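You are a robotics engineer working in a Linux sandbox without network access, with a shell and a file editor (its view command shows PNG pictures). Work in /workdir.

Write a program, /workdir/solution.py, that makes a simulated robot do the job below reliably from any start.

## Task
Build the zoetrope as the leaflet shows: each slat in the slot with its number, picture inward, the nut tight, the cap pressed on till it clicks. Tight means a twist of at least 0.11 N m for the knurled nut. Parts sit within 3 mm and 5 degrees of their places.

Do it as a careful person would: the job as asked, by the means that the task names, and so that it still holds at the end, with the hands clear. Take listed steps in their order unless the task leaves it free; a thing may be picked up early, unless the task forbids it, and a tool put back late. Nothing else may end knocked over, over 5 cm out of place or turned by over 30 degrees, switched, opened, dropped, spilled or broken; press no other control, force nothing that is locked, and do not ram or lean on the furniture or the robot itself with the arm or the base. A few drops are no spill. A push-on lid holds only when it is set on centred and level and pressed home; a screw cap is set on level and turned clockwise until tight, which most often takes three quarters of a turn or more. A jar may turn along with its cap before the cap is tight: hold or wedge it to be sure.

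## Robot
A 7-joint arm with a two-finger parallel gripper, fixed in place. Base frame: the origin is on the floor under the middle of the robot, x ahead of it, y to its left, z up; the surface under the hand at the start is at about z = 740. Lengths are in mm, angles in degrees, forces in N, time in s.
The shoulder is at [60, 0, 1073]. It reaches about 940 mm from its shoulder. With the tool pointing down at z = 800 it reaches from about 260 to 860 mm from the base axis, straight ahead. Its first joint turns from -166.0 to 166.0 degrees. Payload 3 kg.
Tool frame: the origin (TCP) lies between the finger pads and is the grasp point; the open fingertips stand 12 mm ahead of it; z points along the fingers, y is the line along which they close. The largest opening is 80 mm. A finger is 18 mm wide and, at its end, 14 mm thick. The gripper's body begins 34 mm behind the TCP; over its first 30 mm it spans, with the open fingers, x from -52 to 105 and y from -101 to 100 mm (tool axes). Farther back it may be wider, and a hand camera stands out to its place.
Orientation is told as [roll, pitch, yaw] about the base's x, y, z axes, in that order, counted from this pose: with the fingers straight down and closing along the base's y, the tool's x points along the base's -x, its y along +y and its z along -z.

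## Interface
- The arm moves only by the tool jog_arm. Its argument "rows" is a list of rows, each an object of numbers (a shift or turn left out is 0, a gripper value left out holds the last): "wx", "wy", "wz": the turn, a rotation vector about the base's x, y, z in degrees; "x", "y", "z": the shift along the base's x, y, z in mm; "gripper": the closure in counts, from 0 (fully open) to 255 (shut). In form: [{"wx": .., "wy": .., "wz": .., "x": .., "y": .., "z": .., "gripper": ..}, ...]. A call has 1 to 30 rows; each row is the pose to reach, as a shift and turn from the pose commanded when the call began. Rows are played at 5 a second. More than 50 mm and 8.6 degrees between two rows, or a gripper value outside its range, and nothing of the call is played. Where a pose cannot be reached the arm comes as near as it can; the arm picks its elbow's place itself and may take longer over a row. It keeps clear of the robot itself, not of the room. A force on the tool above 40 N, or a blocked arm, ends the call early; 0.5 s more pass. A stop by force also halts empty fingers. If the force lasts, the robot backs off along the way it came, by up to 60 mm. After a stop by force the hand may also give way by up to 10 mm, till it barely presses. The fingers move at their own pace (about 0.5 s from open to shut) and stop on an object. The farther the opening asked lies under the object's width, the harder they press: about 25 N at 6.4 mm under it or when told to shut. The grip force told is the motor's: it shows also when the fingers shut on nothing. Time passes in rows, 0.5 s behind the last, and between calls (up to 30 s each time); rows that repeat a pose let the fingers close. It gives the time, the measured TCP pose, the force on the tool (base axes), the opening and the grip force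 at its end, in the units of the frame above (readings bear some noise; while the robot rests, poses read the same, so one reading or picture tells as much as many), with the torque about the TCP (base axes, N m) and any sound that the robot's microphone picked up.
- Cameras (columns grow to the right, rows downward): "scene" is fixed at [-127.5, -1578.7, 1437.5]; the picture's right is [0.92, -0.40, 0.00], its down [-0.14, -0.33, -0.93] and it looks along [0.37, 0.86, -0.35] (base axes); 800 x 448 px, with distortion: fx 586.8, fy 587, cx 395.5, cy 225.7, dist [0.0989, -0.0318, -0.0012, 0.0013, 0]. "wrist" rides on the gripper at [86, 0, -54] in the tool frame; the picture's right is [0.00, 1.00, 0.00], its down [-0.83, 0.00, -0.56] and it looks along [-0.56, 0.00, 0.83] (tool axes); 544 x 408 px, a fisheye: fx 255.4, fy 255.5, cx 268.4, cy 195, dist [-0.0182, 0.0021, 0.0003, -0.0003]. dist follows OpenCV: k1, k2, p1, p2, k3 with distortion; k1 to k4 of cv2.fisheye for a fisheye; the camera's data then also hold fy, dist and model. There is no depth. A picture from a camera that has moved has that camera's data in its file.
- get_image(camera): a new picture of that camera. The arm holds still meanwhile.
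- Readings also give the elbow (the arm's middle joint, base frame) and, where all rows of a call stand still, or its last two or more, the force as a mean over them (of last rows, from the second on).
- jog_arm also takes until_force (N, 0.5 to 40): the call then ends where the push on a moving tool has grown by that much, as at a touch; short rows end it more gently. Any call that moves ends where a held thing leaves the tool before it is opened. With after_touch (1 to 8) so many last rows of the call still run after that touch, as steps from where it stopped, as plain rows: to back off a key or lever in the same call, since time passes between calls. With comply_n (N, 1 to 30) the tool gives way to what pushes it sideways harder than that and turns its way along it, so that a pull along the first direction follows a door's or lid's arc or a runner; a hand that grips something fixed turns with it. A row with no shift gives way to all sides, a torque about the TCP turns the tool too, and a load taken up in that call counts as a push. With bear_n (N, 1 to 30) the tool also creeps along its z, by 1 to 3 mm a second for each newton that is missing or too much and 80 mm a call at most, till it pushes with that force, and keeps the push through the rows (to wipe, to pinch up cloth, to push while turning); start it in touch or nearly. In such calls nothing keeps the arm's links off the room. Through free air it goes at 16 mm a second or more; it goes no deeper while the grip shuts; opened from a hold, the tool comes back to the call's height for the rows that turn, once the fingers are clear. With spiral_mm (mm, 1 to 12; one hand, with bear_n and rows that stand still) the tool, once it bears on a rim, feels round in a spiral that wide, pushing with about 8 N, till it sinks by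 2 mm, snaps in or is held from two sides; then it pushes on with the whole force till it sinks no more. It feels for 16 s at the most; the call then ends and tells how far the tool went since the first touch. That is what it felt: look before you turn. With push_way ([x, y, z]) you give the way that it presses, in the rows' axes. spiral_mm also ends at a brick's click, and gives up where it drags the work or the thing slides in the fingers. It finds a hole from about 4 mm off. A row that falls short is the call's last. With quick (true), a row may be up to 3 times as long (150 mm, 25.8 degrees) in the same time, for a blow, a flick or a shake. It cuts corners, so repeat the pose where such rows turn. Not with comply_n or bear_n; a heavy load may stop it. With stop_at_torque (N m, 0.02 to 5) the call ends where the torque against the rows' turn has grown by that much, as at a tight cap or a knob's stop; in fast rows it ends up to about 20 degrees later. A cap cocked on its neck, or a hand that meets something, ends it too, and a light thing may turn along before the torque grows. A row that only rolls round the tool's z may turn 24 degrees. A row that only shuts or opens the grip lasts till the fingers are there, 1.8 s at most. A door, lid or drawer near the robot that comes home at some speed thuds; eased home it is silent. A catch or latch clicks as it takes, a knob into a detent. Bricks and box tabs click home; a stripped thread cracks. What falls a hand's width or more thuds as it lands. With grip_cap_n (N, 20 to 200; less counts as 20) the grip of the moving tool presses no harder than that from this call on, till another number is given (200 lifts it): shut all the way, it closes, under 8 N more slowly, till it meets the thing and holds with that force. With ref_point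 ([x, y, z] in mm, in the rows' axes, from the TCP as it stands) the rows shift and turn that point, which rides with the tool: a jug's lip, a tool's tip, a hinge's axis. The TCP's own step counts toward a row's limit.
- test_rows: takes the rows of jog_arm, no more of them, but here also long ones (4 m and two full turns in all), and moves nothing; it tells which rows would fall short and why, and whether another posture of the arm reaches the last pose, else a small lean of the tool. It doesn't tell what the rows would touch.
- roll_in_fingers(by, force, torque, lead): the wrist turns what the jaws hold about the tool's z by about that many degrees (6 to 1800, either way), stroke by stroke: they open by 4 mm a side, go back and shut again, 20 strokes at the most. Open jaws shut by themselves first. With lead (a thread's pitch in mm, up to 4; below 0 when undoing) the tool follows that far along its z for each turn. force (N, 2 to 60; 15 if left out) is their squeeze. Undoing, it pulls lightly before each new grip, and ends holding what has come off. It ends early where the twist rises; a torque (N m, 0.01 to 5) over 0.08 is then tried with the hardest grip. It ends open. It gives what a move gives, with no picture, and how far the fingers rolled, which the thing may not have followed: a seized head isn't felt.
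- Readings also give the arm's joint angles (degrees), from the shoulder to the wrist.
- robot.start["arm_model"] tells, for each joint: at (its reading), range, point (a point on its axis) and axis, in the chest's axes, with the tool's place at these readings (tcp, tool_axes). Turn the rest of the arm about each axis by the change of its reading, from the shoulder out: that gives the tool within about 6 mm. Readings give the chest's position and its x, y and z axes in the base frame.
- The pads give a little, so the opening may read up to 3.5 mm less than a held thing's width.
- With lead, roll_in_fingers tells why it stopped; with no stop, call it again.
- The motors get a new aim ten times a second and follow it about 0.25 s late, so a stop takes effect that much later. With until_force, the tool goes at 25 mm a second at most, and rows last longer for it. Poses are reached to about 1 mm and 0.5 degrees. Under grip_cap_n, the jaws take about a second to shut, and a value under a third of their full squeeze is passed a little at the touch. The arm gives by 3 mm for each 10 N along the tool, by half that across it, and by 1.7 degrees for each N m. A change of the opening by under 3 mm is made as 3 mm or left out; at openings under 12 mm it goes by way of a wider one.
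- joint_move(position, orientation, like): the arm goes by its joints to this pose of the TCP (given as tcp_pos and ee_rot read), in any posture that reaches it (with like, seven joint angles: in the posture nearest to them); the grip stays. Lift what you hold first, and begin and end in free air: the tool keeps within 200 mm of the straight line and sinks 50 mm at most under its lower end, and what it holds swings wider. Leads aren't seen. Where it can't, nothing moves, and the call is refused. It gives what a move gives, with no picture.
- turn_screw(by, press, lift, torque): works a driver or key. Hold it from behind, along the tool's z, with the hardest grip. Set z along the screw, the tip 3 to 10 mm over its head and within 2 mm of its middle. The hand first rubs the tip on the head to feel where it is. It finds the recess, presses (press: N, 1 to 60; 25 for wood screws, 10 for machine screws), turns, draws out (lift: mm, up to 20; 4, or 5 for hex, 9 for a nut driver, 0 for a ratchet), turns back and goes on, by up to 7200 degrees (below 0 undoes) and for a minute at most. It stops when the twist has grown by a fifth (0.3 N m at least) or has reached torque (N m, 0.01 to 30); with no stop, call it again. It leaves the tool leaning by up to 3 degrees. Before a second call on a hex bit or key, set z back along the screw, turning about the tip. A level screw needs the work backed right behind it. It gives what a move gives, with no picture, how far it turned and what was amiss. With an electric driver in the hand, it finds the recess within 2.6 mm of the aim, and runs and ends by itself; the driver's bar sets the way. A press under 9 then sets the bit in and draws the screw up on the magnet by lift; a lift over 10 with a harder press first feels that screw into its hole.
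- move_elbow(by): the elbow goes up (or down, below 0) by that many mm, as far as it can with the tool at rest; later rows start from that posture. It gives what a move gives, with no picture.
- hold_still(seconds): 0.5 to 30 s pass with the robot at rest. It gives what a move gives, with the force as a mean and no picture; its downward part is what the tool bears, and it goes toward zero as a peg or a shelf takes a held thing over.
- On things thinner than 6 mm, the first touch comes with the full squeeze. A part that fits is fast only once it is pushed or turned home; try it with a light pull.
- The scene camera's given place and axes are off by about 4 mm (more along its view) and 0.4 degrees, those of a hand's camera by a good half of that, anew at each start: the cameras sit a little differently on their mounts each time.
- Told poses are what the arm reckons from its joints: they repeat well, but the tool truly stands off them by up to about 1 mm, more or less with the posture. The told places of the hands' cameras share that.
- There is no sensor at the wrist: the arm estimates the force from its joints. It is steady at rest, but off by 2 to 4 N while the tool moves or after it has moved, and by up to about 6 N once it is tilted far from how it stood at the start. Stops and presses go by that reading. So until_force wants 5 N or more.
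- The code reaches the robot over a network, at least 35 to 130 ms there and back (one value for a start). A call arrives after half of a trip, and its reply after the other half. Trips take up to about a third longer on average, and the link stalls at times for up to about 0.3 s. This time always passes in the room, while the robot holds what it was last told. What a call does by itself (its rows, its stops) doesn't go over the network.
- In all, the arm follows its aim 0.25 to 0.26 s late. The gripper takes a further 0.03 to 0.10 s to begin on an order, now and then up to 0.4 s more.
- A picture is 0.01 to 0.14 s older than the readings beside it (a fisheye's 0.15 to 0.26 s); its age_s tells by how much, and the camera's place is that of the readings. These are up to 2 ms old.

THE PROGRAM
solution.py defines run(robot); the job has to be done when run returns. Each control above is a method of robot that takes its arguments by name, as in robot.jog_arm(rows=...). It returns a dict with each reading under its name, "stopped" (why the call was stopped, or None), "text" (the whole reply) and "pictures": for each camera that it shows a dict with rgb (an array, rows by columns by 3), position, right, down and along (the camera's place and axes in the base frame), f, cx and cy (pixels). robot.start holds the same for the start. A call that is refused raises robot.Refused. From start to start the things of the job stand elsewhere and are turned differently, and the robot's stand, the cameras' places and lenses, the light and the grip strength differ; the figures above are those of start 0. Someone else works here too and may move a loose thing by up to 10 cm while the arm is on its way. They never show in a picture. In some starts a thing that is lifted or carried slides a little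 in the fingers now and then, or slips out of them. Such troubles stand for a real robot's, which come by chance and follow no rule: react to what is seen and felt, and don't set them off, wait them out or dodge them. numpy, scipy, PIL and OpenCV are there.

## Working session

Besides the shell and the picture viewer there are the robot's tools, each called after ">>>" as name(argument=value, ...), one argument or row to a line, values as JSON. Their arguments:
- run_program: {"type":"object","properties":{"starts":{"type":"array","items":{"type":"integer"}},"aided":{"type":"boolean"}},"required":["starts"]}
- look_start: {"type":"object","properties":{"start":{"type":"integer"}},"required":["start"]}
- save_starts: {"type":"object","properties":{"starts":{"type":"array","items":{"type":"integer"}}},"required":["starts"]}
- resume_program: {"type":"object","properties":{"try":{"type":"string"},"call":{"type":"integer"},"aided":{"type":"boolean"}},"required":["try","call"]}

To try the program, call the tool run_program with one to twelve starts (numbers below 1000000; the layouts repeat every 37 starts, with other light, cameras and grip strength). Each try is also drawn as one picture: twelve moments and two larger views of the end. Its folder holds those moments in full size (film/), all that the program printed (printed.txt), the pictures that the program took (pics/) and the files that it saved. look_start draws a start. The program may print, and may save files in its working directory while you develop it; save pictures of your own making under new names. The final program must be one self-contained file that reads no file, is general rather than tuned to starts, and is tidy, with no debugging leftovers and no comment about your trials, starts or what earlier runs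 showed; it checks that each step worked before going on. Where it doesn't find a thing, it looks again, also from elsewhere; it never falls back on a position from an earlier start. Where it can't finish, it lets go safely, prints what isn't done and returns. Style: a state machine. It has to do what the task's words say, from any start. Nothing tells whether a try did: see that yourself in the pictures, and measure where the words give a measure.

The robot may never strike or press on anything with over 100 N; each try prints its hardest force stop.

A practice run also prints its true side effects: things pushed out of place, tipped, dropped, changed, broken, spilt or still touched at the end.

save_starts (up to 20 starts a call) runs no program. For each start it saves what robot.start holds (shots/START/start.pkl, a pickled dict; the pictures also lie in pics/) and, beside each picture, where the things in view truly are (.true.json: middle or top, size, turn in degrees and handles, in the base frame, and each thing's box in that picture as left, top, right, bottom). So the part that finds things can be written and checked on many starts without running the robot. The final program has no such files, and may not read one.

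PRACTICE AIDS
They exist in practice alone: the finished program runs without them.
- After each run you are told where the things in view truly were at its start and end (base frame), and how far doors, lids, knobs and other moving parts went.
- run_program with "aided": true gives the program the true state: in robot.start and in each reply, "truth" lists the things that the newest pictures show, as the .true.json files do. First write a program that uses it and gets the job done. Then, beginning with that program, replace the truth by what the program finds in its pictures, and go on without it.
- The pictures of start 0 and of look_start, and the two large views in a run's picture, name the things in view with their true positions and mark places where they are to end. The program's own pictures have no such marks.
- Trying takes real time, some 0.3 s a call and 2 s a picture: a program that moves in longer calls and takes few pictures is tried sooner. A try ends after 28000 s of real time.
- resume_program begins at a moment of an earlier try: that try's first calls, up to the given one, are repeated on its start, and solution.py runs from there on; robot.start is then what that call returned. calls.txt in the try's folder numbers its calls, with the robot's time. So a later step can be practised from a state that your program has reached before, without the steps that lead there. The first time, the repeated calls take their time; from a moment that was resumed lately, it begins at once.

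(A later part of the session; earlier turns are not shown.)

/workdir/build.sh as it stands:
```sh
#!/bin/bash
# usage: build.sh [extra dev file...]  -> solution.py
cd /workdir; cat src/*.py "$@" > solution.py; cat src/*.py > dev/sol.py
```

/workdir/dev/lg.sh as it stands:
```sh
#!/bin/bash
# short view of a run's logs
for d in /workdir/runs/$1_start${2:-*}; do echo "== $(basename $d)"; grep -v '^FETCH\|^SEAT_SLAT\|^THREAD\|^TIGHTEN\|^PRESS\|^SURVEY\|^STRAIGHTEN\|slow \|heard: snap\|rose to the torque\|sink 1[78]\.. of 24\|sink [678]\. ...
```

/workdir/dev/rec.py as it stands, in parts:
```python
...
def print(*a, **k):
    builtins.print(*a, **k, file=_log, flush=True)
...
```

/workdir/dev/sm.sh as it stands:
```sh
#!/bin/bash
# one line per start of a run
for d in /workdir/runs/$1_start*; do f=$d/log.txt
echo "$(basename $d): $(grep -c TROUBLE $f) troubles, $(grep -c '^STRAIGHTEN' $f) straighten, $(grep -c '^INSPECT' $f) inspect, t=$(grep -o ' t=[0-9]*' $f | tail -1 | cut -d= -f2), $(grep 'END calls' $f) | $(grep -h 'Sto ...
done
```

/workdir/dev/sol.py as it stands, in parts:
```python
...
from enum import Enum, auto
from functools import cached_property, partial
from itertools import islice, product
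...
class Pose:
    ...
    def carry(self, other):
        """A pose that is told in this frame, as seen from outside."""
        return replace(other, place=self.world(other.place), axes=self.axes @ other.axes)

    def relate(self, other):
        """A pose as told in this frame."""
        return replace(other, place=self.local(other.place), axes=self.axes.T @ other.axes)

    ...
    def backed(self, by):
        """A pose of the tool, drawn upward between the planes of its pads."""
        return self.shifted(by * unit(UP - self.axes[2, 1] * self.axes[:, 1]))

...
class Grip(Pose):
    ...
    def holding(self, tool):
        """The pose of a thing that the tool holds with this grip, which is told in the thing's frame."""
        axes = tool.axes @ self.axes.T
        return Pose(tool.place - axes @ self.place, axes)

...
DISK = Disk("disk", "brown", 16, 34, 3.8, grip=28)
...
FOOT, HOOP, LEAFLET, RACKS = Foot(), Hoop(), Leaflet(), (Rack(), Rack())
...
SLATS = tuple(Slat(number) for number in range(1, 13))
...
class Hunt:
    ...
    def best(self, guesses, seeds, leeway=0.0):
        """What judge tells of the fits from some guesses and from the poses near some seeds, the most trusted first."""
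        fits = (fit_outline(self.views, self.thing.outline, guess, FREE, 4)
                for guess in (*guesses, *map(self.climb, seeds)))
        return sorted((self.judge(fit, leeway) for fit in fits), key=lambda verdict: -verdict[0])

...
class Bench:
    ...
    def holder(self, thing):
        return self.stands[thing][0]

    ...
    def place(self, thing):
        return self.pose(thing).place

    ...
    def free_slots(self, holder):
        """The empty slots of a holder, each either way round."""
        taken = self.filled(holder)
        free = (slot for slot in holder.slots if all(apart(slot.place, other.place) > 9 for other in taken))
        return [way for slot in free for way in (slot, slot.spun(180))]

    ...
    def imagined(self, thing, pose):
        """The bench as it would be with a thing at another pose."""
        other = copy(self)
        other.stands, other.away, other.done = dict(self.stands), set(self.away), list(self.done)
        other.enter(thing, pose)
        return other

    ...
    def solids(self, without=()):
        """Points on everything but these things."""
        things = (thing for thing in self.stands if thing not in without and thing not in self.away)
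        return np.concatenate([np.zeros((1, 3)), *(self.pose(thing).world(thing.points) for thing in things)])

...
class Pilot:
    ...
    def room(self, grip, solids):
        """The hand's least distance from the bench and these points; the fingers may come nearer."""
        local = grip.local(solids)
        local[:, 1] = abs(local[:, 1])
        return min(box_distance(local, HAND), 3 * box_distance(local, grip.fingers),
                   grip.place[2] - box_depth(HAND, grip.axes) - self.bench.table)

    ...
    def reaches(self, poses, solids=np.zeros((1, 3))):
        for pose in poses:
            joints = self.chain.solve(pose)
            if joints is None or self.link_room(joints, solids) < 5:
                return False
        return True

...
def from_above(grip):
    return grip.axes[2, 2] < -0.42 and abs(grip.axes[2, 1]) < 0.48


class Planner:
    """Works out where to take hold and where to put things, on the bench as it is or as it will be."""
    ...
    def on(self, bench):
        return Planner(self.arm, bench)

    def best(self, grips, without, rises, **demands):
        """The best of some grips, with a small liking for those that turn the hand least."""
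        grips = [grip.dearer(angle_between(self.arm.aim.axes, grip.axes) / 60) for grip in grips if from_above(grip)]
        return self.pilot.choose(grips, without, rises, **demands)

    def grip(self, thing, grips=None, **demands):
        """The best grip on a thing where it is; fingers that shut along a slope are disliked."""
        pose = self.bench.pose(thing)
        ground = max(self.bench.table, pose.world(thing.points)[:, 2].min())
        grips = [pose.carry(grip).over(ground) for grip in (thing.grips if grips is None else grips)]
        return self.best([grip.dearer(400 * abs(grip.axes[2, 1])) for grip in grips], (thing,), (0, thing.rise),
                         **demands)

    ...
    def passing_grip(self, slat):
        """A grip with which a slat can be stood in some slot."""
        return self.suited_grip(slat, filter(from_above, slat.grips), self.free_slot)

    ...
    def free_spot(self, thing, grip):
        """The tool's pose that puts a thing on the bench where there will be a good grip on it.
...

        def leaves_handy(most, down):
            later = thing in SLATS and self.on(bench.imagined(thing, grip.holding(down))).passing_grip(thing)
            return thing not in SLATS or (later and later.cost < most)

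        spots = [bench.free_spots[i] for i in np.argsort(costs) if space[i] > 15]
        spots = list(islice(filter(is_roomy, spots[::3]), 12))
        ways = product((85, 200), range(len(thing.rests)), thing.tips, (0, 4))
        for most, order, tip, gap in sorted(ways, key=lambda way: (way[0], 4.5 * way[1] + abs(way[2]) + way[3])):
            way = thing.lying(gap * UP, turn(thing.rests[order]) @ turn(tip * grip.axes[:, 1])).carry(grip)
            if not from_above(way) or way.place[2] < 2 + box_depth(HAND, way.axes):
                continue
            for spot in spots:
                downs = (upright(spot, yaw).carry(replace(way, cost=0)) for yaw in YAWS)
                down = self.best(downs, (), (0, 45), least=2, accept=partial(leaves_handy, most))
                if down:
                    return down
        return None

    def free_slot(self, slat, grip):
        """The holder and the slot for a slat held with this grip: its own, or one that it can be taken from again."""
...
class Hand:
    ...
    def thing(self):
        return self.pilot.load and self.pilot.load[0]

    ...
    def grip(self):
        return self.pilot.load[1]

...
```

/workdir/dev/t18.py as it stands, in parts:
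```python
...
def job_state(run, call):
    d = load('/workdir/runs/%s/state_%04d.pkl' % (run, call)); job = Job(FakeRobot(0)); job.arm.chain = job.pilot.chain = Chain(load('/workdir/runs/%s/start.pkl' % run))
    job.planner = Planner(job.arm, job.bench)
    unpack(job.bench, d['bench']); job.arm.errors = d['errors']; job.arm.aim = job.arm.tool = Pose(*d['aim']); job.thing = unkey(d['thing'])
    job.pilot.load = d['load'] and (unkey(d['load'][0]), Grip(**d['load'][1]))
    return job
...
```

>>> run_program(
  starts=[1005,256,257,258,259,260,261,262,263,265],
  aided=true,
)

```text
start 1005: the program ran to its end; ended at 1533 s after 952 calls; force stops 0; side effects: none; picture: runs/073_start1005/film.png
truly, at the start (base frame, mm): iron foot middle [458.0, 329.0, 809.0], turned -72.0 degrees; wooden column middle [194.0, 668.0, 758.0], turned -25.0 degrees; slotted drum disk middle [255.0, 486.0, 757.0], turned -38.0 degrees; nylon collar middle [830.0, -19.0, 744.0], turned -118.0 degrees; picture slat middle [626.0, 366.0, 794.0], turned -40.0 degrees; picture slat middle [392.0, 649.0, 794.0], turned -55.0 degrees; picture slat middle [705.0, 299.0, 794.0], turned -40.0 degrees; picture slat middle [451.0, 563.0, 794.0], turned -55.0 degrees; picture slat middle [511.0, 478.0, 794.0], turned -55.0 degrees; picture slat middle [785.0, 233.0, 794.0], turned -40.0 degrees; picture slat middle [363.0, 691.0, 794.0], turned -55.0 degrees; picture slat middle [666.0, 333.0, 794.0], turned -40.0 degrees; picture slat middle [481.0, 520.0, 794.0], turned -55.0 degrees; picture slat middle [745.0, 266.0, 794.0], turned -40.0 degrees; picture slat middle [422.0, 606.0, 794.0], turned -55.0 degrees; picture slat middle [586.0, 400.0, 794.0], turned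 -40.0 degrees
truly, at the end (base frame, mm): iron foot middle [458.0, 329.0, 809.0], turned -72.0 degrees; slotted drum disk middle [458.0, 329.0, 825.0], turned -137.0 degrees; nylon collar middle [458.0, 329.0, 846.0], turned -119.0 degrees; picture slat middle [519.0, 265.0, 862.0], turned -137.0 degrees; picture slat middle [479.0, 243.0, 862.0], turned -167.0 degrees; picture slat middle [433.0, 244.0, 862.0], turned 163.0 degrees; picture slat middle [394.0, 268.0, 862.0], turned 133.0 degrees; picture slat middle [372.0, 309.0, 862.0], turned 104.0 degrees; picture slat middle [374.0, 354.0, 862.0], turned 74.0 degrees; picture slat middle [398.0, 393.0, 862.0], turned 43.0 degrees; picture slat middle [438.0, 415.0, 862.0], turned 13.0 degrees; picture slat middle [483.0, 413.0, 862.0], turned -17.0 degrees; picture slat middle [522.0, 389.0, 862.0], turned -47.0 degrees; picture slat middle [544.0, 349.0, 862.0], turned -77.0 degrees; picture slat middle [543.0, 304.0, 862.0], turned -107.0 degrees; rim hoop middle [458.0, 329.0, 907.0], turned -152.0 degrees

start 256: the program ran to its end; ended at 1346 s after 862 calls; force stops 0; side effects: none; picture: runs/073_start256/film.png
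truly, at the start (base frame, mm): iron foot middle [424.0, 433.0, 809.0], turned -99.0 degrees; wooden column middle [100.0, 624.0, 758.0], turned 134.0 degrees; slotted drum disk middle [197.0, 515.0, 757.0], turned -50.0 degrees; nylon collar middle [302.0, 327.0, 744.0], turned 85.0 degrees; picture slat middle [619.0, 315.0, 794.0], turned -43.0 degrees; picture slat middle [213.0, 727.0, 794.0], turned -45.0 degrees; picture slat middle [696.0, 244.0, 794.0], turned -43.0 degrees; picture slat middle [287.0, 653.0, 794.0], turned -45.0 degrees; picture slat middle [360.0, 580.0, 794.0], turned -45.0 degrees; picture slat middle [773.0, 174.0, 794.0], turned -43.0 degrees; picture slat middle [176.0, 764.0, 794.0], turned -45.0 degrees; picture slat middle [658.0, 279.0, 794.0], turned -43.0 degrees; picture slat middle [324.0, 617.0, 794.0], turned -45.0 degrees; picture slat middle [734.0, 209.0, 794.0], turned -43.0 degrees; picture slat middle [250.0, 690.0, 794.0], turned -45.0 degrees; picture slat middle [581.0, 350.0, 794.0], turned -43.0 degrees
truly, at the end (base frame, mm): iron foot middle [424.0, 433.0, 809.0], turned -102.0 degrees; slotted drum disk middle [424.0, 433.0, 825.0], turned -49.0 degrees; nylon collar middle [424.0, 433.0, 846.0], turned 126.0 degrees; picture slat middle [490.0, 491.0, 862.0], turned -49.0 degrees; picture slat middle [510.0, 451.0, 862.0], turned -79.0 degrees; picture slat middle [507.0, 405.0, 862.0], turned -109.0 degrees; picture slat middle [482.0, 367.0, 862.0], turned -139.0 degrees; picture slat middle [440.0, 347.0, 862.0], turned -169.0 degrees; picture slat middle [395.0, 350.0, 862.0], turned 161.0 degrees; picture slat middle [358.0, 376.0, 862.0], turned 131.0 degrees; picture slat middle [337.0, 417.0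, 862.0], turned 101.0 degrees; picture slat middle [340.0, 462.0, 862.0], turned 71.0 degrees; picture slat middle [366.0, 500.0, 862.0], turned 41.0 degrees; picture slat middle [407.0, 520.0, 862.0], turned 11.0 degrees; picture slat middle [452.0, 516.0, 862.0], turned -19.0 degrees; rim hoop middle [424.0, 434.0, 907.0], turned -141.0 degrees

start 257: the program ran to its end; ended at 1406 s after 763 calls; force stops 0; side effects: none; picture: runs/073_start257/film.png
truly, at the start (base frame, mm): iron foot middle [521.0, 319.0, 809.0], turned -162.0 degrees; wooden column middle [265.0, 725.0, 758.0], turned -136.0 degrees; thrust bearing middle [135.0, 601.0, 745.0], turned 45.0 degrees; slotted drum disk middle [319.0, 468.0, 757.0], turned -43.0 degrees; nylon collar middle [768.0, -95.0, 744.0], turned 5.0 degrees; picture slat middle [718.0, 337.0, 794.0], turned -43.0 degrees; picture slat middle [386.0, 677.0, 794.0], turned -55.0 degrees; picture slat middle [795.0, 267.0, 794.0], turned -43.0 degrees; picture slat middle [445.0, 591.0, 794.0], turned -55.0 degrees; picture slat middle [505.0, 506.0, 794.0], turned -55.0 degrees; picture slat middle [871.0, 196.0, 794.0], turned -43.0 degrees; picture slat middle [357.0, 720.0, 794.0], turned -55.0 degrees; picture slat middle [756.0, 302.0, 794.0], turned -43.0 degrees; picture slat middle [475.0, 549.0, 794.0], turned -55.0 degrees; picture slat middle [833.0, 231.0, 794.0], turned -43.0 degrees; picture slat middle [416.0, 634.0, 794.0], turned -55.0 degrees
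truly, at the end (base frame, mm): iron foot middle [521.0, 318.0, 809.0], turned -170.0 degrees; wooden column middle [521.0, 319.0, 780.0], turned -38.0 degrees; slotted drum disk middle [521.0, 318.0, 825.0], turned -8.0 degrees; nylon collar middle [520.0, 319.0, 846.0], turned 13.0 degrees; picture slat middle [533.0, 405.0, 862.0], turned -8.0 degrees; picture slat middle [575.0, 388.0, 862.0], turned -38.0 degrees; picture slat middle [600.0, 350.0, 862.0], turned -68.0 degrees; picture slat middle [605.0, 306.0, 862.0], turned -98.0 degrees; picture slat middle [590.0, 264.0, 862.0], turned -128.0 degrees; picture slat middle [553.0, 237.0, 862.0], turned -158.0 degrees; picture slat middle [508.0, 231.0, 862.0], turned 172.0 degrees; picture slat middle [466.0, 249.0, 862.0], turned 142.0 degrees; picture slat middle [391.0, 455.0, 742.0], turned 87.0 degrees; picture slat middle [832.0, 231.0, 794.0], turned -42.0 degrees; picture slat middle [416.0, 634.0, 794.0], turned -55.0 degrees; picture slat middle [356.0, 719.0, 794.0], turned -55.0 degrees

start 258: the program ran to its end; ended at 1327 s after 859 calls; force stops 0; side effects: none; picture: runs/073_start258/film.png
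truly, at the start (base frame, mm): iron foot middle [289.0, -294.0, 809.0], turned -41.0 degrees; wooden column middle [668.0, -54.0, 758.0], turned -54.0 degrees; thrust bearing middle [681.0, -393.0, 745.0], turned 28.0 degrees; slotted drum disk middle [418.0, -95.0, 757.0], turned -134.0 degrees; picture slat middle [268.0, -579.0, 794.0], turned -140.0 degrees; picture slat middle [594.0, -177.0, 794.0], turned -130.0 degrees; picture slat middle [189.0, -647.0, 794.0], turned -140.0 degrees; picture slat middle [528.0, -256.0, 794.0], turned -130.0 degrees; picture slat middle [461.0, -336.0, 794.0], turned -130.0 degrees; picture slat middle [110.0, -714.0, 794.0], turned -140.0 degrees; picture slat middle [628.0, -137.0, 794.0], turned -130.0 degrees; picture slat middle [228.0, -613.0, 794.0], turned -140.0 degrees; picture slat middle [494.0, -296.0, 794.0], turned -130.0 degrees; picture slat middle [149.0, -681.0, 794.0], turned -140.0 degrees; picture slat middle [561.0, -216.0, 794.0], turned -130.0 degrees; picture slat middle [307.0, -546.0, 794.0], turned -140.0 degrees
truly, at the end (base frame, mm): iron foot middle [288.0, -293.0, 809.0], turned -47.0 degrees; wooden column middle [288.0, -293.0, 780.0], turned 1.0 degrees; slotted drum disk middle [289.0, -293.0, 825.0], turned -120.0 degrees; nylon collar middle [289.0, -293.0, 846.0], turned 172.0 degrees; picture slat middle [364.0, -337.0, 862.0], turned -120.0 degrees; picture slat middle [332.0, -369.0, 862.0], turned -150.0 degrees; picture slat middle [288.0, -381.0, 862.0], turned 180.0 degrees; picture slat middle [244.0, -369.0, 862.0], turned 150.0 degrees; picture slat middle [201.0, -293.0, 862.0], turned 90.0 degrees; picture slat middle [212.0, -249.0, 862.0], turned 60.0 degrees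; picture slat middle [245.0, -217.0, 862.0], turned 30.0 degrees; picture slat middle [288.0, -205.0, 862.0], turned 0.0 degrees; picture slat middle [332.0, -217.0, 862.0], turned -30.0 degrees; picture slat middle [365.0, -249.0, 862.0], turned -60.0 degrees; picture slat middle [377.0, -293.0, 862.0], turned -90.0 degrees; rim hoop middle [289.0, -293.0, 907.0], turned -44.0 degrees

start 259: the program ran to its end; ended at 1300 s after 745 calls; force stops 0; side effects: none; picture: runs/073_start259/film.png
truly, at the start (base frame, mm): iron foot middle [463.0, 12.0, 809.0], turned 15.0 degrees; wooden column middle [498.0, 369.0, 758.0], turned -89.0 degrees; thrust bearing middle [677.0, 202.0, 745.0], turned 76.0 degrees; slotted drum disk middle [396.0, 229.0, 757.0], turned -88.0 degrees; nylon collar middle [635.0, -464.0, 744.0], turned -85.0 degrees; picture slat middle [554.0, -214.0, 794.0], turned -84.0 degrees; picture slat middle [565.0, 363.0, 794.0], turned -90.0 degrees; picture slat middle [564.0, -317.0, 794.0], turned -84.0 degrees; picture slat middle [565.0, 259.0, 794.0], turned -90.0 degrees; picture slat middle [565.0, 155.0, 794.0], turned -90.0 degrees; picture slat middle [575.0, -421.0, 794.0], turned -84.0 degrees; picture slat middle [565.0, 415.0, 794.0], turned -90.0 degrees; picture slat middle [559.0, -266.0, 794.0], turned -84.0 degrees; picture slat middle [565.0, 207.0, 794.0], turned -90.0 degrees; picture slat middle [570.0, -369.0, 794.0], turned -84.0 degrees; picture slat middle [565.0, 311.0, 794.0], turned -90.0 degrees
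truly, at the end (base frame, mm): iron foot middle [463.0, 12.0, 809.0], turned 14.0 degrees; slotted drum disk middle [463.0, 13.0, 825.0], turned -90.0 degrees; nylon collar middle [463.0, 12.0, 846.0], turned -145.0 degrees; picture slat middle [554.0, 12.0, 862.0], turned -90.0 degrees; picture slat middle [542.0, -33.0, 862.0], turned -120.0 degrees; picture slat middle [508.0, -67.0, 862.0], turned -150.0 degrees; picture slat middle [463.0, -79.0, 862.0], turned 180.0 degrees; picture slat middle [417.0, -66.0, 862.0], turned 150.0 degrees; picture slat middle [481.0, -171.0, 760.0], turned -59.0 degrees; picture slat middle [375.0, 13.0, 862.0], turned 90.0 degrees; picture slat middle [387.0, 57.0, 862.0], turned 60.0 degrees; picture slat middle [420.0, 89.0, 862.0], turned 30.0 degrees; picture slat middle [464.0, 101.0, 862.0], turned 0.0 degrees; picture slat middle [507.0, 88.0, 862.0], turned -30.0 degrees; picture slat middle [539.0, 56.0, 862.0], turned -60.0 degrees; rim hoop middle [384.0, -223.0, 747.0], turned -6.0 degrees

start 260: the program ran to its end; ended at 1256 s after 776 calls; force stops 2, the hardest at 42 N; side effects: none; picture: runs/073_start260/film.png
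truly, at the start (base frame, mm): iron foot middle [521.0, 531.0, 809.0], turned -23.0 degrees; wooden column middle [111.0, 690.0, 758.0], turned -171.0 degrees; thrust bearing middle [144.0, 753.0, 745.0], turned 97.0 degrees; slotted drum disk middle [250.0, 571.0, 757.0], turned -46.0 degrees; nylon collar middle [572.0, 408.0, 744.0], turned -16.0 degrees; picture slat middle [690.0, 385.0, 794.0], turned -46.0 degrees; picture slat middle [271.0, 800.0, 794.0], turned -36.0 degrees; picture slat middle [763.0, 311.0, 794.0], turned -46.0 degrees; picture slat middle [355.0, 739.0, 794.0], turned -36.0 degrees; picture slat middle [439.0, 677.0, 794.0], turned -36.0 degrees; picture slat middle [835.0, 236.0, 794.0], turned -46.0 degrees; picture slat middle [230.0, 831.0, 794.0], turned -36.0 degrees; picture slat middle [726.0, 348.0, 794.0], turned -46.0 degrees; picture slat middle [397.0, 708.0, 794.0], turned -36.0 degrees; picture slat middle [799.0, 273.0, 794.0], turned -46.0 degrees; picture slat middle [313.0, 770.0, 794.0], turned -36.0 degrees
truly, at the end (base frame, mm): iron foot middle [521.0, 531.0, 809.0], turned -26.0 degrees; slotted drum disk middle [521.0, 531.0, 825.0], turned -47.0 degrees; nylon collar middle [521.0, 531.0, 846.0], turned -168.0 degrees; picture slat middle [588.0, 594.0, 862.0], turned -47.0 degrees; picture slat middle [604.0, 550.0, 862.0], turned -77.0 degrees; picture slat middle [608.0, 505.0, 862.0], turned -107.0 degrees; picture slat middle [579.0, 469.0, 862.0], turned -137.0 degrees; picture slat middle [535.0, 651.0, 761.0], turned -78.0 degrees; picture slat middle [495.0, 447.0, 862.0], turned 163.0 degrees; picture slat middle [457.0, 471.0, 862.0], turned 133.0 degrees; picture slat middle [432.0,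 511.0, 862.0], turned 103.0 degrees; picture slat middle [437.0, 557.0, 862.0], turned 72.0 degrees; picture slat middle [461.0, 595.0, 862.0], turned 43.0 degrees; picture slat middle [501.0, 617.0, 862.0], turned 13.0 degrees; picture slat middle [546.0, 614.0, 862.0], turned -17.0 degrees; rim hoop middle [574.0, 195.0, 747.0], turned 41.0 degrees

start 261: the program ran to its end; ended at 1254 s after 790 calls; force stops 1, the hardest at 42 N; side effects: none; picture: runs/073_start261/film.png
truly, at the start (base frame, mm): iron foot middle [480.0, 50.0, 809.0], turned -90.0 degrees; wooden column middle [392.0, 553.0, 758.0], turned -172.0 degrees; thrust bearing middle [352.0, 435.0, 745.0], turned 73.0 degrees; slotted drum disk middle [417.0, 283.0, 757.0], turned 180.0 degrees; nylon collar middle [401.0, -423.0, 744.0], turned 161.0 degrees; picture slat middle [544.0, -190.0, 794.0], turned -91.0 degrees; picture slat middle [587.0, 397.0, 794.0], turned -93.0 degrees; picture slat middle [542.0, -294.0, 794.0], turned -91.0 degrees; picture slat middle [581.0, 293.0, 794.0], turned -93.0 degrees; picture slat middle [576.0, 189.0, 794.0], turned -93.0 degrees; picture slat middle [540.0, -398.0, 794.0], turned -91.0 degrees; picture slat middle [590.0, 449.0, 794.0], turned -93.0 degrees; picture slat middle [543.0, -242.0, 794.0], turned -91.0 degrees; picture slat middle [579.0, 241.0, 794.0], turned -93.0 degrees; picture slat middle [541.0, -346.0, 794.0], turned -91.0 degrees; picture slat middle [584.0, 345.0, 794.0], turned -93.0 degrees
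truly, at the end (base frame, mm): iron foot middle [481.0, 50.0, 809.0], turned -93.0 degrees; slotted drum disk middle [481.0, 50.0, 825.0], turned 179.0 degrees; nylon collar middle [481.0, 50.0, 846.0], turned 162.0 degrees; picture slat middle [479.0, -38.0, 862.0], turned 179.0 degrees; picture slat middle [436.0, -26.0, 862.0], turned 149.0 degrees; picture slat middle [404.0, 7.0, 862.0], turned 119.0 degrees; picture slat middle [393.0, 51.0, 862.0], turned 89.0 degrees; picture slat middle [406.0, 95.0, 862.0], turned 59.0 degrees; picture slat middle [438.0, 127.0, 862.0], turned 29.0 degrees; picture slat middle [482.0, 138.0, 862.0], turned -1.0 degrees; picture slat middle [526.0, 126.0, 862.0], turned -31.0 degrees; picture slat middle [557.0, 93.0, 862.0], turned -61.0 degrees; picture slat middle [568.0, 49.0, 862.0], turned -91.0 degrees; picture slat middle [556.0, 5.0, 862.0], turned -121.0 degrees; picture slat middle [523.0, -26.0, 862.0], turned -151.0 degrees; rim hoop middle [479.0, 51.0, 907.0], turned 63.0 degrees

start 262: the program ran to its end; ended at 1248 s after 799 calls; force stops 0; side effects: none; picture: runs/073_start262/film.png
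truly, at the start (base frame, mm): iron foot middle [353.0, 324.0, 809.0], turned -40.0 degrees; wooden column middle [195.0, 778.0, 758.0], turned -88.0 degrees; thrust bearing middle [364.0, 786.0, 745.0], turned -52.0 degrees; slotted drum disk middle [193.0, 495.0, 757.0], turned -57.0 degrees; picture slat middle [648.0, 290.0, 794.0], turned -43.0 degrees; picture slat middle [278.0, 642.0, 794.0], turned -45.0 degrees; picture slat middle [723.0, 218.0, 794.0], turned -43.0 degrees; picture slat middle [352.0, 569.0, 794.0], turned -45.0 degrees; picture slat middle [426.0, 496.0, 794.0], turned -45.0 degrees; picture slat middle [799.0, 147.0, 794.0], turned -43.0 degrees; picture slat middle [241.0, 678.0, 794.0], turned -45.0 degrees; picture slat middle [686.0, 254.0, 794.0], turned -43.0 degrees; picture slat middle [389.0, 532.0, 794.0], turned -45.0 degrees; picture slat middle [761.0, 183.0, 794.0], turned -43.0 degrees; picture slat middle [315.0, 605.0, 794.0], turned -45.0 degrees; picture slat middle [610.0, 325.0, 794.0], turned -43.0 degrees
truly, at the end (base frame, mm): iron foot middle [353.0, 324.0, 809.0], turned -42.0 degrees; slotted drum disk middle [353.0, 324.0, 825.0], turned -62.0 degrees; nylon collar middle [353.0, 324.0, 846.0], turned 149.0 degrees; picture slat middle [430.0, 366.0, 862.0], turned -62.0 degrees; picture slat middle [441.0, 321.0, 862.0], turned -92.0 degrees; picture slat middle [428.0, 278.0, 862.0], turned -122.0 degrees; picture slat middle [350.0, 236.0, 862.0], turned 178.0 degrees; picture slat middle [306.0, 249.0, 862.0], turned 148.0 degrees; picture slat middle [275.0, 283.0, 862.0], turned 118.0 degrees; picture slat middle [265.0, 327.0, 862.0], turned 88.0 degrees; picture slat middle [278.0, 370.0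, 862.0], turned 58.0 degrees; picture slat middle [311.0, 402.0, 862.0], turned 28.0 degrees; picture slat middle [356.0, 412.0, 862.0], turned -2.0 degrees; picture slat middle [399.0, 399.0, 862.0], turned -32.0 degrees; rim hoop middle [353.0, 324.0, 907.0], turned 151.0 degrees; knurled nut middle [353.0, 324.0, 859.0], turned -37.0 degrees

start 263: the program ran to its end; ended at 1368 s after 817 calls; force stops 0; side effects: none; picture: runs/073_start263/film.png
truly, at the start (base frame, mm): iron foot middle [178.0, 470.0, 809.0], turned -151.0 degrees; wooden column middle [-50.0, 750.0, 758.0], turned -15.0 degrees; thrust bearing middle [86.0, 380.0, 745.0], turned 71.0 degrees; slotted drum disk middle [11.0, 612.0, 757.0], turned -45.0 degrees; nylon collar middle [666.0, 318.0, 744.0], turned 159.0 degrees; picture slat middle [393.0, 456.0, 794.0], turned -47.0 degrees; picture slat middle [60.0, 821.0, 794.0], turned -39.0 degrees; picture slat middle [464.0, 380.0, 794.0], turned -47.0 degrees; picture slat middle [141.0, 756.0, 794.0], turned -39.0 degrees; picture slat middle [221.0, 690.0, 794.0], turned -39.0 degrees; picture slat middle [535.0, 304.0, 794.0], turned -47.0 degrees; picture slat middle [19.0, 854.0, 794.0], turned -39.0 degrees; picture slat middle [428.0, 418.0, 794.0], turned -47.0 degrees; picture slat middle [181.0, 723.0, 794.0], turned -39.0 degrees; picture slat middle [499.0, 342.0, 794.0], turned -47.0 degrees; picture slat middle [100.0, 789.0, 794.0], turned -39.0 degrees
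truly, at the end (base frame, mm): iron foot middle [178.0, 470.0, 809.0], turned -157.0 degrees; slotted drum disk middle [178.0, 470.0, 825.0], turned -20.0 degrees; nylon collar middle [178.0, 470.0, 846.0], turned 125.0 degrees; picture slat middle [207.0, 553.0, 862.0], turned -20.0 degrees; picture slat middle [245.0, 527.0, 862.0], turned -50.0 degrees; picture slat middle [264.0, 485.0, 862.0], turned -80.0 degrees; picture slat middle [260.0, 440.0, 862.0], turned -110.0 degrees; picture slat middle [235.0, 402.0, 862.0], turned -140.0 degrees; picture slat middle [193.0, 383.0, 862.0], turned -170.0 degrees; picture slat middle [147.0, 387.0, 862.0], turned 160.0 degrees; picture slat middle [110.0, 413.0, 862.0], turned 130.0 degrees; picture slat middle [91.0, 454.0, 862.0], turned 100.0 degrees; picture slat middle [95.0, 500.0, 862.0], turned 70.0 degrees; picture slat middle [121.0, 537.0, 862.0], turned 40.0 degrees; picture slat middle [162.0, 556.0, 862.0], turned 10.0 degrees; rim hoop middle [178.0, 468.0, 907.0], turned -111.0 degrees

start 265: the program ran to its end; ended at 1328 s after 861 calls; force stops 0; side effects: none; picture: runs/073_start265/film.png
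truly, at the start (base frame, mm): iron foot middle [458.0, 329.0, 809.0], turned -72.0 degrees; wooden column middle [194.0, 668.0, 758.0], turned -25.0 degrees; thrust bearing middle [99.0, 664.0, 745.0], turned 142.0 degrees; slotted drum disk middle [255.0, 486.0, 757.0], turned -38.0 degrees; nylon collar middle [830.0, -19.0, 744.0], turned -118.0 degrees; picture slat middle [626.0, 366.0, 794.0], turned -40.0 degrees; picture slat middle [392.0, 649.0, 794.0], turned -55.0 degrees; picture slat middle [705.0, 299.0, 794.0], turned -40.0 degrees; picture slat middle [451.0, 563.0, 794.0], turned -55.0 degrees; picture slat middle [511.0, 478.0, 794.0], turned -55.0 degrees; picture slat middle [785.0, 233.0, 794.0], turned -40.0 degrees; picture slat middle [363.0, 691.0, 794.0], turned -55.0 degrees; picture slat middle [666.0, 333.0, 794.0], turned -40.0 degrees; picture slat middle [481.0, 520.0, 794.0], turned -55.0 degrees; picture slat middle [745.0, 266.0, 794.0], turned -40.0 degrees; picture slat middle [422.0, 606.0, 794.0], turned -55.0 degrees
truly, at the end (base frame, mm): iron foot middle [458.0, 329.0, 809.0], turned -72.0 degrees; slotted drum disk middle [458.0, 329.0, 825.0], turned -135.0 degrees; nylon collar middle [458.0, 329.0, 846.0], turned -85.0 degrees; picture slat middle [480.0, 244.0, 862.0], turned -165.0 degrees; picture slat middle [435.0, 244.0, 862.0], turned 165.0 degrees; picture slat middle [396.0, 267.0, 862.0], turned 135.0 degrees; picture slat middle [373.0, 307.0, 862.0], turned 105.0 degrees; picture slat middle [373.0, 352.0, 862.0], turned 75.0 degrees; picture slat middle [396.0, 391.0, 862.0], turned 45.0 degrees; picture slat middle [435.0, 414.0, 862.0], turned 15.0 degrees; picture slat middle [481.0, 414.0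, 862.0], turned -15.0 degrees; picture slat middle [521.0, 391.0, 862.0], turned -45.0 degrees; picture slat middle [542.0, 352.0, 862.0], turned -75.0 degrees; picture slat middle [543.0, 306.0, 862.0], turned -105.0 degrees; rim hoop middle [459.0, 329.0, 907.0], turned -151.0 degrees; knurled nut middle [458.0, 329.0, 859.0], turned 85.0 degrees
```

```bash
cd /workdir; dev/sm.sh 073 | cut -c1-200; for s in 1005 257 259 260; do dev/lg.sh 073 $s 170 | grep -v '   hunt\|confirm\|   sink\|not where it was'; done
```

```text
073_start1005: 6 troubles, 4 straighten, 1 inspect, t=1521, END calls 952 done 19 | Built: the hoop is 0.9 mm from its place, and the slats lean by up to 0.8 degrees. |    hoop [-0.5 -0.8  0.2] tilt 0
073_start256: 4 troubles, 4 straighten, 1 inspect, t=1334, END calls 862 done 19 | Built: the hoop is 0.6 mm from its place, and the slats lean by up to 0.8 degrees. |    hoop [0.5 0.2 0.4] tilt 0.4 s
073_start257: 7 troubles, 0 straighten, 0 inspect, t=1365, END calls 763 done 14 | Stopped, as there is no free place for the slat 9. Not done: slat 9, slat 10, slat 11, slat 12, hoop |  | maxlean 3.8
073_start258: 6 troubles, 2 straighten, 1 inspect, t=1313, END calls 859 done 19 | Built: the hoop is 0.3 mm from its place, and the slats lean by up to 1.0 degrees. |    hoop [-0.2  0.1  0.2] tilt 0.
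073_start259: 6 troubles, 0 straighten, 0 inspect, t=1268, END calls 745 done 17 | Stopped, as the slat 6 is not to be found. Not done: slat 6, hoop |  | maxlean 
073_start260: 9 troubles, 0 straighten, 0 inspect, t=1242, END calls 776 done 17 | Stopped, as there is no way to take hold of the slat 5. Not done: slat 5, hoop |  | maxlean 4.
073_start261: 2 troubles, 3 straighten, 1 inspect, t=1244, END calls 790 done 19 | Built: the hoop is 1.7 mm from its place, and the slats lean by up to 1.7 degrees. |    hoop [-1.7  0.5  0.1] tilt 0.
073_start262: 2 troubles, 4 straighten, 1 inspect, t=1238, END calls 799 done 19 | Built: the hoop is 1.0 mm from its place, and the slats lean by up to 0.5 degrees. |    hoop [ 0.2 -0.9  0.5] tilt 0.
073_start263: 4 troubles, 2 straighten, 1 inspect, t=1352, END calls 817 done 19 | Built: the hoop is 1.4 mm from its place, and the slats lean by up to 1.5 degrees. |    hoop [ 0.5 -1.3  0.1] tilt 0.
073_start265: 4 troubles, 3 straighten, 1 inspect, t=1316, END calls 861 done 19 | Built: the hoop is 0.8 mm from its place, and the slats lean by up to 1.0 degrees. |    hoop [ 0.4 -0.3  0.6] tilt 0.
== 073_start1005
SET_DOWN nut t=194 p=29 c=132
   down at [838. 109. 755.] tool tilt 10 thing tilt 0
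   ! 133 jog_arm t=196 [859.5, 129.6, 889.8] 0.0 stopped in row 5: the held thing left the tool [] 1.3 
  TROUBLE a move ended early: stopped in row 5: the held thing left the tool
SEARCH nut t=201 p=29 c=136
   FOUND nut None [886. 154. 747.] tilt 180
SET_DOWN nut t=267 p=38 c=174
   down at [818. 120. 757.] tool tilt 51 thing tilt 102
   ! refused 176 joint_move it found no way there; nothing moved {'position': [818.0, 120.0, 910.0], 'orientation': [0.0, 51.0, -90.0], 'like': [-1.0, 54.0, 0.0, 66.0, 54
SEARCH nut t=292 p=38 c=194
   FOUND nut None [819. 126. 754.] tilt 90 true tilt 90 err [ 0. -0.  1.]
SEARCH nut t=428 p=53 c=279
   FOUND nut None [819. 126. 754.] tilt 90 true tilt 90 err [ 0. -0.  1.]
SET_DOWN nut t=510 p=62 c=326
   down at [838. 127. 759.] tool tilt 30 thing tilt 36
The cap has clicked.
   ! 678 jog_arm t=1121 [481.5, 520.0, 857.8] 0.0 stopped in row 3: the held thing left the tool [] -0.3 
  TROUBLE a move ended early: stopped in row 3: the held thing left the tool
SEARCH slat 9 t=1126 p=97 c=681
   FOUND slat 9 rack [482. 520. 794.] tilt 0 true tilt 3 err [ 2.  1. -0.]
   hoop [-0.5 -0.8  0.2] tilt 0.5 share 0.80
Built: the hoop is 0.9 mm from its place, and the slats lean by up to 0.8 degrees.
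END calls 952 done 19
   leans [ 0.   0.   0.   0.1  0.2  0.   0.5  0.2  0.2 -0.2 -0.8 -0.8] p 131
== 073_start257
SET_DOWN cap t=199 p=29 c=134
   down at [840.  38. 757.] tool tilt 18 thing tilt 0
The cap has clicked.
   ! 532 jog_arm t=900 [616.6, 373.5, 1014.2] 17.0  ['heard: thud'] 0.3 
  TROUBLE DROPPED slat 9 at r=111 -> [('r=152', [645.0, 405.0, 756.0], 79)]
SEARCH slat 9 t=909 p=71 c=538
   FOUND slat 9 None [645. 404. 754.] tilt 78 true tilt 79 err [-0. -1. -2.]
DRAG slat 9 t=957 p=80 c=568
MAKE_ROOM slat 9 t=957 p=80 c=568
SEARCH slat 9 t=1047 p=85 c=617
   FOUND slat 9 None [645. 404. 755.] tilt 78 true tilt 79 err [-0. -1. -1.]
SET_DOWN slat 9 t=1123 p=95 c=659
   down at [337. 438. 812.] tool tilt 60 thing tilt 12
SEARCH slat 9 t=1169 p=95 c=667
   FOUND slat 9 None [378. 444. 742.] tilt 90 true tilt 90 err [-0. -0.  0.]
SET_DOWN slat 9 t=1243 p=105 c=709
   down at [343. 458. 771.] tool tilt 65 thing tilt 24
SEARCH slat 9 t=1288 p=105 c=717
   FOUND slat 9 None [390. 455. 742.] tilt 90 true tilt 90 err [-1. -0.  0.]
SET_DOWN slat 9 t=1365 p=115 c=759
  TROUBLE there is no free place for the slat 9
POSTPONE slat 9 t=1365 p=115 c=759
  TROUBLE there is no free place for the slat 9
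GIVE_UP slat 9 t=1365 p=115 c=759
Stopped, as there is no free place for the slat 9. Not done: slat 9, slat 10, slat 11, slat 12, hoop
END calls 763 done 14
   leans [ 0.   0.1 -3.8 -3.8  0.   0.2  0.   0.2] p 85
== 073_start259
The cap has clicked.
   ! 401 jog_arm t=693 [444.2, -98.2, 1012.6] 17.0  ['heard: thud'] 0.0 
  TROUBLE DROPPED slat 6 at r=113 -> [('r=185', [481.0, -171.0, 760.0], 90)]
SEARCH slat 6 t=702 p=58 c=407
  TROUBLE the slat 6 is not to be found
POSTPONE slat 6 t=854 p=85 c=494
SEARCH slat 6 t=1104 p=103 c=656
  TROUBLE the slat 6 is not to be found
POSTPONE slat 6 t=1268 p=130 c=743
  TROUBLE the slat 6 is not to be found
GIVE_UP slat 6 t=1268 p=130 c=743
Stopped, as the slat 6 is not to be found. Not done: slat 6, hoop
END calls 745 done 17
== 073_start260
SET_DOWN nut t=194 p=29 c=133
   down at [501. 352. 753.] tool tilt 0 thing tilt 0
   ! 151 jog_arm t=223 [250.6, 571.9, 768.0] 31.7 stopped in row 1: the force on the tool passed its limit at 40 N (the readings are from after the stop) [] 0.2 
  TROUBLE the cap does not click
The cap has clicked.
SHIFT_RACK slat 7 t=565 p=43 c=302
   ! 442 jog_arm t=754 [462.4, 631.7, 1013.7] 17.2  ['heard: thud'] -0.3 
  TROUBLE DROPPED slat 5 at r=116 -> [('r=120', [535.0, 651.0, 761.0], 90)]
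SEARCH slat 5 t=763 p=58 c=448
   FOUND slat 5 None [535. 651. 760.] tilt 90 true tilt 90 err [ 0.  0. -1.]
DRAG slat 5 t=813 p=67 c=478
MAKE_ROOM slat 5 t=813 p=67 c=478
  TROUBLE there is no way to take hold of the slat 5
POSTPONE slat 5 t=813 p=67 c=478
   ! refused 521 joint_move it found no way there; nothing moved {'position': [456.0, 473.0, 1018.0], 'orientation': [0.0, 38.0, 133.0], 'like': [60.0, 21.0, 0.0, 100.0, 
   ! 588 jog_arm t=958 [382.4, 694.9, 857.7] 0.0 stopped in row 3: the held thing left the tool [] 0.9 
  TROUBLE a move ended early: stopped in row 3: the held thing left the tool
SEARCH slat 9 t=962 p=77 c=591
   FOUND slat 9 rack [384. 698. 793.] tilt 0 true tilt 0 err [ 3.  3. -1.]
SEARCH slat 5 t=1190 p=100 c=744
   FOUND slat 5 None [536. 651. 760.] tilt 90 true tilt 90 err [ 1.  0. -1.]
DRAG slat 5 t=1242 p=109 c=774
MAKE_ROOM slat 5 t=1242 p=109 c=774
  TROUBLE there is no way to take hold of the slat 5
POSTPONE slat 5 t=1242 p=109 c=774
  TROUBLE there is no way to take hold of the slat 5
GIVE_UP slat 5 t=1242 p=109 c=774
Stopped, as there is no way to take hold of the slat 5. Not done: slat 5, hoop
END calls 776 done 17
   leans [ 3.9 -4.   3.8 -4.  -0.7  0.2  4.   0. ] p 91
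```

```bash
cd /workdir; for d in runs/073_start*; do echo "$d $(stat -c '%y' $d/start.pkl | cut -c12-19) $(stat -c '%y' $d/log.txt | cut -c12-19) slow=$(grep slow $d/log.txt | awk '{s+=$3} END {print s}')"; done; for d in runs/072_start*; do echo "$d $(stat -c '%y' $d/start.pkl | cut -c12-19) $(stat -c '%y' $d/log.txt | cut -c12-19) slow=$(grep slow $d/log.txt | awk '{s+=$3} END {print s}')"; done; uptime; ps aux --sort=-%cpu | head -5 | cut -c1-200; df -h /workdir | tail -1
```

```text
runs/073_start1005 15:42:09 16:08:53 slow=56
runs/073_start256 15:41:56 16:05:13 slow=37
runs/073_start257 15:42:06 17:09:04 slow=3633
runs/073_start258 15:41:56 16:07:13 slow=34
runs/073_start259 15:42:19 16:06:03 slow=179
runs/073_start260 15:41:55 16:04:59 slow=55
runs/073_start261 15:41:56 16:04:42 slow=26
runs/073_start262 15:42:09 16:04:07 slow=24
runs/073_start263 15:42:09 16:05:21 slow=41
runs/073_start265 15:42:22 16:06:22 slow=49
runs/072_start246 15:03:52 15:31:52 slow=64
runs/072_start247 15:03:51 15:26:58 slow=43
runs/072_start248 15:04:06 15:28:52 slow=52
runs/072_start249 15:03:54 15:23:22 slow=36
runs/072_start250 15:03:53 15:31:19 slow=53
runs/072_start251 15:04:19 15:28:12 slow=41
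runs/072_start252 15:04:17 15:29:06 slow=57
runs/072_start253 15:04:06 15:26:18 slow=34
runs/072_start254 15:04:05 15:29:10 slow=41
runs/072_start255 15:04:06 15:33:59 slow=204
 17:11:13 up  9:32,  0 users,  load average: 0.47, 0.75, 0.90
USER       PID %CPU %MEM    VSZ   RSS TTY      STAT START   TIME COMMAND
agent    13707  3.2  0.0   5632  2900 ?        S    17:11   0:00 bash /dev/fd/3
root         1  0.8  0.3  66448 14116 ?        S<Ll 07:38   4:51 /process_api --firecracker-init --addr 0.0.0.0:2024 --max-ws-buffer-size 32768 --block-local-connections --log-vsock-port 5002 --contro
root       433  0.5  0.0      0     0 ?        I    07:38   3:19 [kdamond.0]
/dev/vda        252G   21G   62G  25% /
```

```bash
cd /workdir; sed -n '/DROPPED/,$p' runs/073_start257/log.txt | grep -v 'confirm\|hunt' | cut -c1-160 | head -70; sed -n '/DROPPED/,$p' runs/073_start259/log.txt | grep 'hunt\|slow' | cut -c1-160 | head -24
```

```text
  TROUBLE DROPPED slat 9 at r=111 -> [('r=152', [645.0, 405.0, 756.0], 79)]
RECOVER slat 9 t=906 p=71 c=536
  TROUBLE DROPPED slat 9 at r=111 -> [('r=152', [645.0, 405.0, 756.0], 79)]
SEARCH slat 9 t=909 p=71 c=538
   FOUND slat 9 None [645. 404. 754.] tilt 78 true tilt 79 err [-0. -1. -2.]
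   slow SEARCH 10
FETCH slat 9 t=957 p=80 c=568
DRAG slat 9 t=957 p=80 c=568
MAKE_ROOM slat 9 t=957 p=80 c=568
FETCH slat 12 t=957 p=80 c=568
SEAT_SLAT slat 12 t=985 p=81 c=581
   HAND slat 12 p 81 off [103.8  -1.7 180.3] tilt 0 gap 5.0
   HAND slat 12 p 82 off [104.6  -1.5  29.6] tilt 0 gap 5.0
   sink 0.0 of 10.0 [355.  718.4 758.7] [0.5, -0.1, 2.3]
   sink -0.1 of 10.0 [358.7 721.  758.7] [0.4, 1.2, 1.0]
   sink -0.0 of 10.0 [356.  716.9 758.7] [0.0, 1.5, 1.2]
   sink -0.1 of 10.0 [354.  719.9 758.7] [0.6, 1.0, 0.7]
   sink 0.0 of 10.0 [353.8 717.6 758.7] [0.5, 1.3, 0.9]
   leans [ 0.   0.1 -3.8 -3.8  0.   0.2  0.   0.2] p 85
FETCH slat 9 t=1047 p=85 c=617
  TROUBLE the slat 9 is not where it was
SEARCH slat 9 t=1047 p=85 c=617
   FOUND slat 9 None [645. 404. 755.] tilt 78 true tilt 79 err [-0. -1. -1.]
   slow SEARCH 10
FETCH slat 9 t=1098 p=94 c=646
   grip slat 9 tilt 15 cost 190 w 41 False
SEAT_SLAT slat 9 t=1123 p=95 c=659
SET_DOWN slat 9 t=1123 p=95 c=659
   down at [337. 438. 812.] tool tilt 60 thing tilt 12
   slow SET_DOWN 440
FETCH slat 9 t=1169 p=95 c=667
  TROUBLE the slat 9 is not where it was
SEARCH slat 9 t=1169 p=95 c=667
   FOUND slat 9 None [378. 444. 742.] tilt 90 true tilt 90 err [-0. -0.  0.]
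   slow SEARCH 10
FETCH slat 9 t=1220 p=104 c=697
   grip slat 9 tilt 1 cost 90 w 41 False
SEAT_SLAT slat 9 t=1243 p=105 c=709
SET_DOWN slat 9 t=1243 p=105 c=709
   down at [343. 458. 771.] tool tilt 65 thing tilt 24
   slow SET_DOWN 1381
FETCH slat 9 t=1288 p=105 c=717
  TROUBLE the slat 9 is not where it was
SEARCH slat 9 t=1288 p=105 c=717
   FOUND slat 9 None [390. 455. 742.] tilt 90 true tilt 90 err [-1. -0.  0.]
   slow SEARCH 11
FETCH slat 9 t=1340 p=114 c=747
   grip slat 9 tilt 1 cost 92 w 41 False
SEAT_SLAT slat 9 t=1365 p=115 c=759
SET_DOWN slat 9 t=1365 p=115 c=759
   slow SET_DOWN 904
  TROUBLE there is no free place for the slat 9
POSTPONE slat 9 t=1365 p=115 c=759
  TROUBLE there is no free place for the slat 9
GIVE_UP slat 9 t=1365 p=115 c=759
Stopped, as there is no free place for the slat 9. Not done: slat 9, slat 10, slat 11, slat 12, hoop
   slow GIVE_UP 850
END calls 763 done 14
   hunt p62 0.20 0.18 0.17 0.10 0.09 -0.16 -0.23 [ 481. -168.  753.] tilt 91 true tilt 90 err [-0.  3. -7.]
   hunt p67 0.26 0.25 0.25 0.16 [ 483. -170.  747.] tilt 91 true tilt 90 err [  2.   1. -13.]
   hunt p71 0.20 0.18 0.17 0.04 0.03 -0.19 -0.43 [ 478. -168.  754.] tilt 88 true tilt 90 err [-3.  3. -6.]
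   hunt p78 0.15 0.15 0.15 0.06 0.05 -0.19 -0.28 [ 481. -170.  750.] tilt 88 true tilt 90 err [ -0.   1. -10.]
   hunt p85 0.15 0.15 0.05 0.04 0.01 -0.18 -0.41 [ 482. -171.  753.] tilt 91 true tilt 90 err [ 1.  0. -7.]
   slow SEARCH 73
   hunt p107 0.03 0.02 -0.41 [ 609. -269.  888.] tilt 68 true tilt 90 err [128. -98. 128.]
   hunt p111 0.22 0.21 0.12 0.06 0.02 -0.01 -0.42 [ 476. -175.  743.] tilt 88 true tilt 90 err [ -5.  -4. -17.]
   hunt p116 0.25 0.22 0.21 0.21 [ 483. -170.  747.] tilt 92 true tilt 90 err [  2.   1. -13.]
   hunt p123 0.18 0.17 0.11 0.10 0.07 0.06 -0.42 [ 482. -171.  745.] tilt 90 true tilt 90 err [  1.  -0. -15.]
   hunt p130 0.18 0.17 0.07 0.02 0.02 -0.01 -0.45 [ 476. -175.  744.] tilt 91 true tilt 90 err [ -5.  -4. -16.]
   slow SEARCH 90
```

```bash
cd /workdir/dev; cat > t81.py <<'EOF'
from t18 import *
new=Planner.can_stand
old=lambda self,slat,pose,grip,rise,**d: bool(self.best([pose.carry(grip)],(slat,),(0,rise),**d))
job=job_state('073_start257',697); slat=SLATS[8]; b=job.bench; pl=job.planner
print([(s.number,b.holder(s) and b.holder(s).name) for s in SLATS], b.pose(slat).axes, b.place(LEAFLET))
for f in (old,new):
    Planner.can_stand=f; t0=time.time(); g=pl.passing_grip(slat); print(g and (g.cost, pl.free_slot(slat,b.pose(slat).relate(g))), time.time()-t0, flush=True)
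pose=b.pose(slat)
ok=[g for g in slat.grips if from_above(g) and pl.grip(slat,[g])]
print(len(ok))
for g in ok[:12]:
    row=[]
    for h in (DISK,*RACKS):
        for slot in b.free_slots(h):
            w=b.pose(h).carry(slot).carry(g); sol=b.solids((slat,))
            row.append('%s%.0f%s'%(h.name[0],min(pl.pilot.room(w.backed(r),sol) for r in (0,40,90)), '+' if pl.pilot.reaches([w],sol) else '-'))
    print(g.place.round(),g.axes[:,2].round(2),*row)
EOF
OMP_NUM_THREADS=1 timeout 120 python t81.py
```

```text
[(1, 'disk'), (2, 'disk'), (3, 'disk'), (4, 'disk'), (5, 'disk'), (6, 'disk'), (7, 'disk'), (8, 'disk'), (9, None), (10, 'rack'), (11, 'rack'), (12, 'rack')] [[ 0.  -0.1  1. ]
 [ 0.   1.   0.1]
 [-1.   0.   0. ]] [767.96 434.01 739.72]
None 0.022408246994018555
None 0.013275861740112305
0
```

```bash
cd /workdir; grep -n "tips" src/15_kit.py; cp dev/sol.py /tmp/sol_before.py; cat > /tmp/e.py <<'EOF'
import sys
sys.path.insert(0,'/workdir/dev'); from ed import *
sub('80_plan', '''        def leaves_handy(most, down):
            later = thing in SLATS and self.on(bench.imagined(thing, grip.holding(down))).passing_grip(thing)
            return thing not in SLATS or (later and later.cost < most)
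''', '''        has_slot = cache(partial(self.free_slot, thing))

        def leaves_handy(most, down):
            pose = grip.holding(down)
            grips = [later for later in thing.grips if from_above(later) and from_above(pose.carry(later))]
            later = self.on(bench.imagined(thing, pose)).grip(thing, filter(has_slot, grips))
            return later and later.cost < most
''')
sub('80_plan', '''                down = self.best(downs, (), (0, 45), least=2, accept=partial(leaves_handy, most))
''', '''                down = self.best(downs, (), (0, 45), least=2,
                                 accept=lambda down: thing not in SLATS or leaves_handy(most, down))
''')
sub('10_head', 'from functools import cached_property, partial', 'from functools import cache, cached_property, partial')
EOF
python /tmp/e.py; ./build.sh; cd dev; cat > t82.py <<'EOF'
from t18 import *
import re
cases=[]
for d in sorted(glob.glob('/workdir/runs/07[023]_start*')):
    log=open(d+'/log.txt').read()
    cases+=[(os.path.basename(d),int(m.group(1)),m.group(2)) for m in re.finditer(r'^SET_DOWN slat \d+ t=\d+ p=\d+ c=(\d+)\n(.*)',log,re.M)]
for run,call,was in cases[int(sys.argv[1])::2]:
    job=job_state(run,call); t0=time.time(); g=job.hand.grip; r=job.planner.free_spot(job.thing,g)
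    print(run,call,was.strip(),'| now',r and (r.place.round(), round(180-r.tilt), round(g.holding(r).tilt)),round(time.time()-t0),flush=True)
EOF
export OMP_NUM_THREADS=1; (timeout 150 python t82.py 0 > /tmp/a.txt 2>&1 &); timeout 150 python t82.py 1 > /tmp/b.txt 2>&1; cat /tmp/a.txt /tmp/b.txt
```

```text
8:#   tips:    the tilts from those at which it may be let go;
62:    tips = (0, 12, -12, 24, -24)
91:    tips = tuple(range(-36, 37, 6))
143:    tips = (*Round.tips, 90, -90, 96, -96, 102, -102, 108, -108, 180)
191:    tips, stances = Thing.tips, Thing.stances
072_start246 776 down at [506. 142. 756.] tool tilt 29 thing tilt 90 | now (array([506., 142., 756.]), 29, 90) 0
072_start247 523 down at [283. 502. 756.] tool tilt 18 thing tilt 90 | now (array([283., 502., 756.]), 18, 90) 0
072_start254 595 down at [367. 444. 755.] tool tilt 18 thing tilt 90 | now (array([367., 444., 755.]), 18, 90) 0
073_start257 659 down at [337. 438. 812.] tool tilt 60 thing tilt 12 | now (array([337., 438., 812.]), 60, 12) 22
073_start257 759 slow SET_DOWN 904 | now None 46
072_start246 871 down at [506. 142. 756.] tool tilt 29 thing tilt 90 | now (array([506., 142., 756.]), 29, 90) 1
072_start253 412 down at [262. 458. 753.] tool tilt 1 thing tilt 90 | now (array([262., 458., 753.]), 1, 90) 0
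072_start255 491 down at [250. 526. 755.] tool tilt 22 thing tilt 90 | now (array([238., 497., 813.]), 56, 12) 30
073_start257 709 down at [343. 458. 771.] tool tilt 65 thing tilt 24 | now (array([343., 458., 771.]), 65, 24) 58
```

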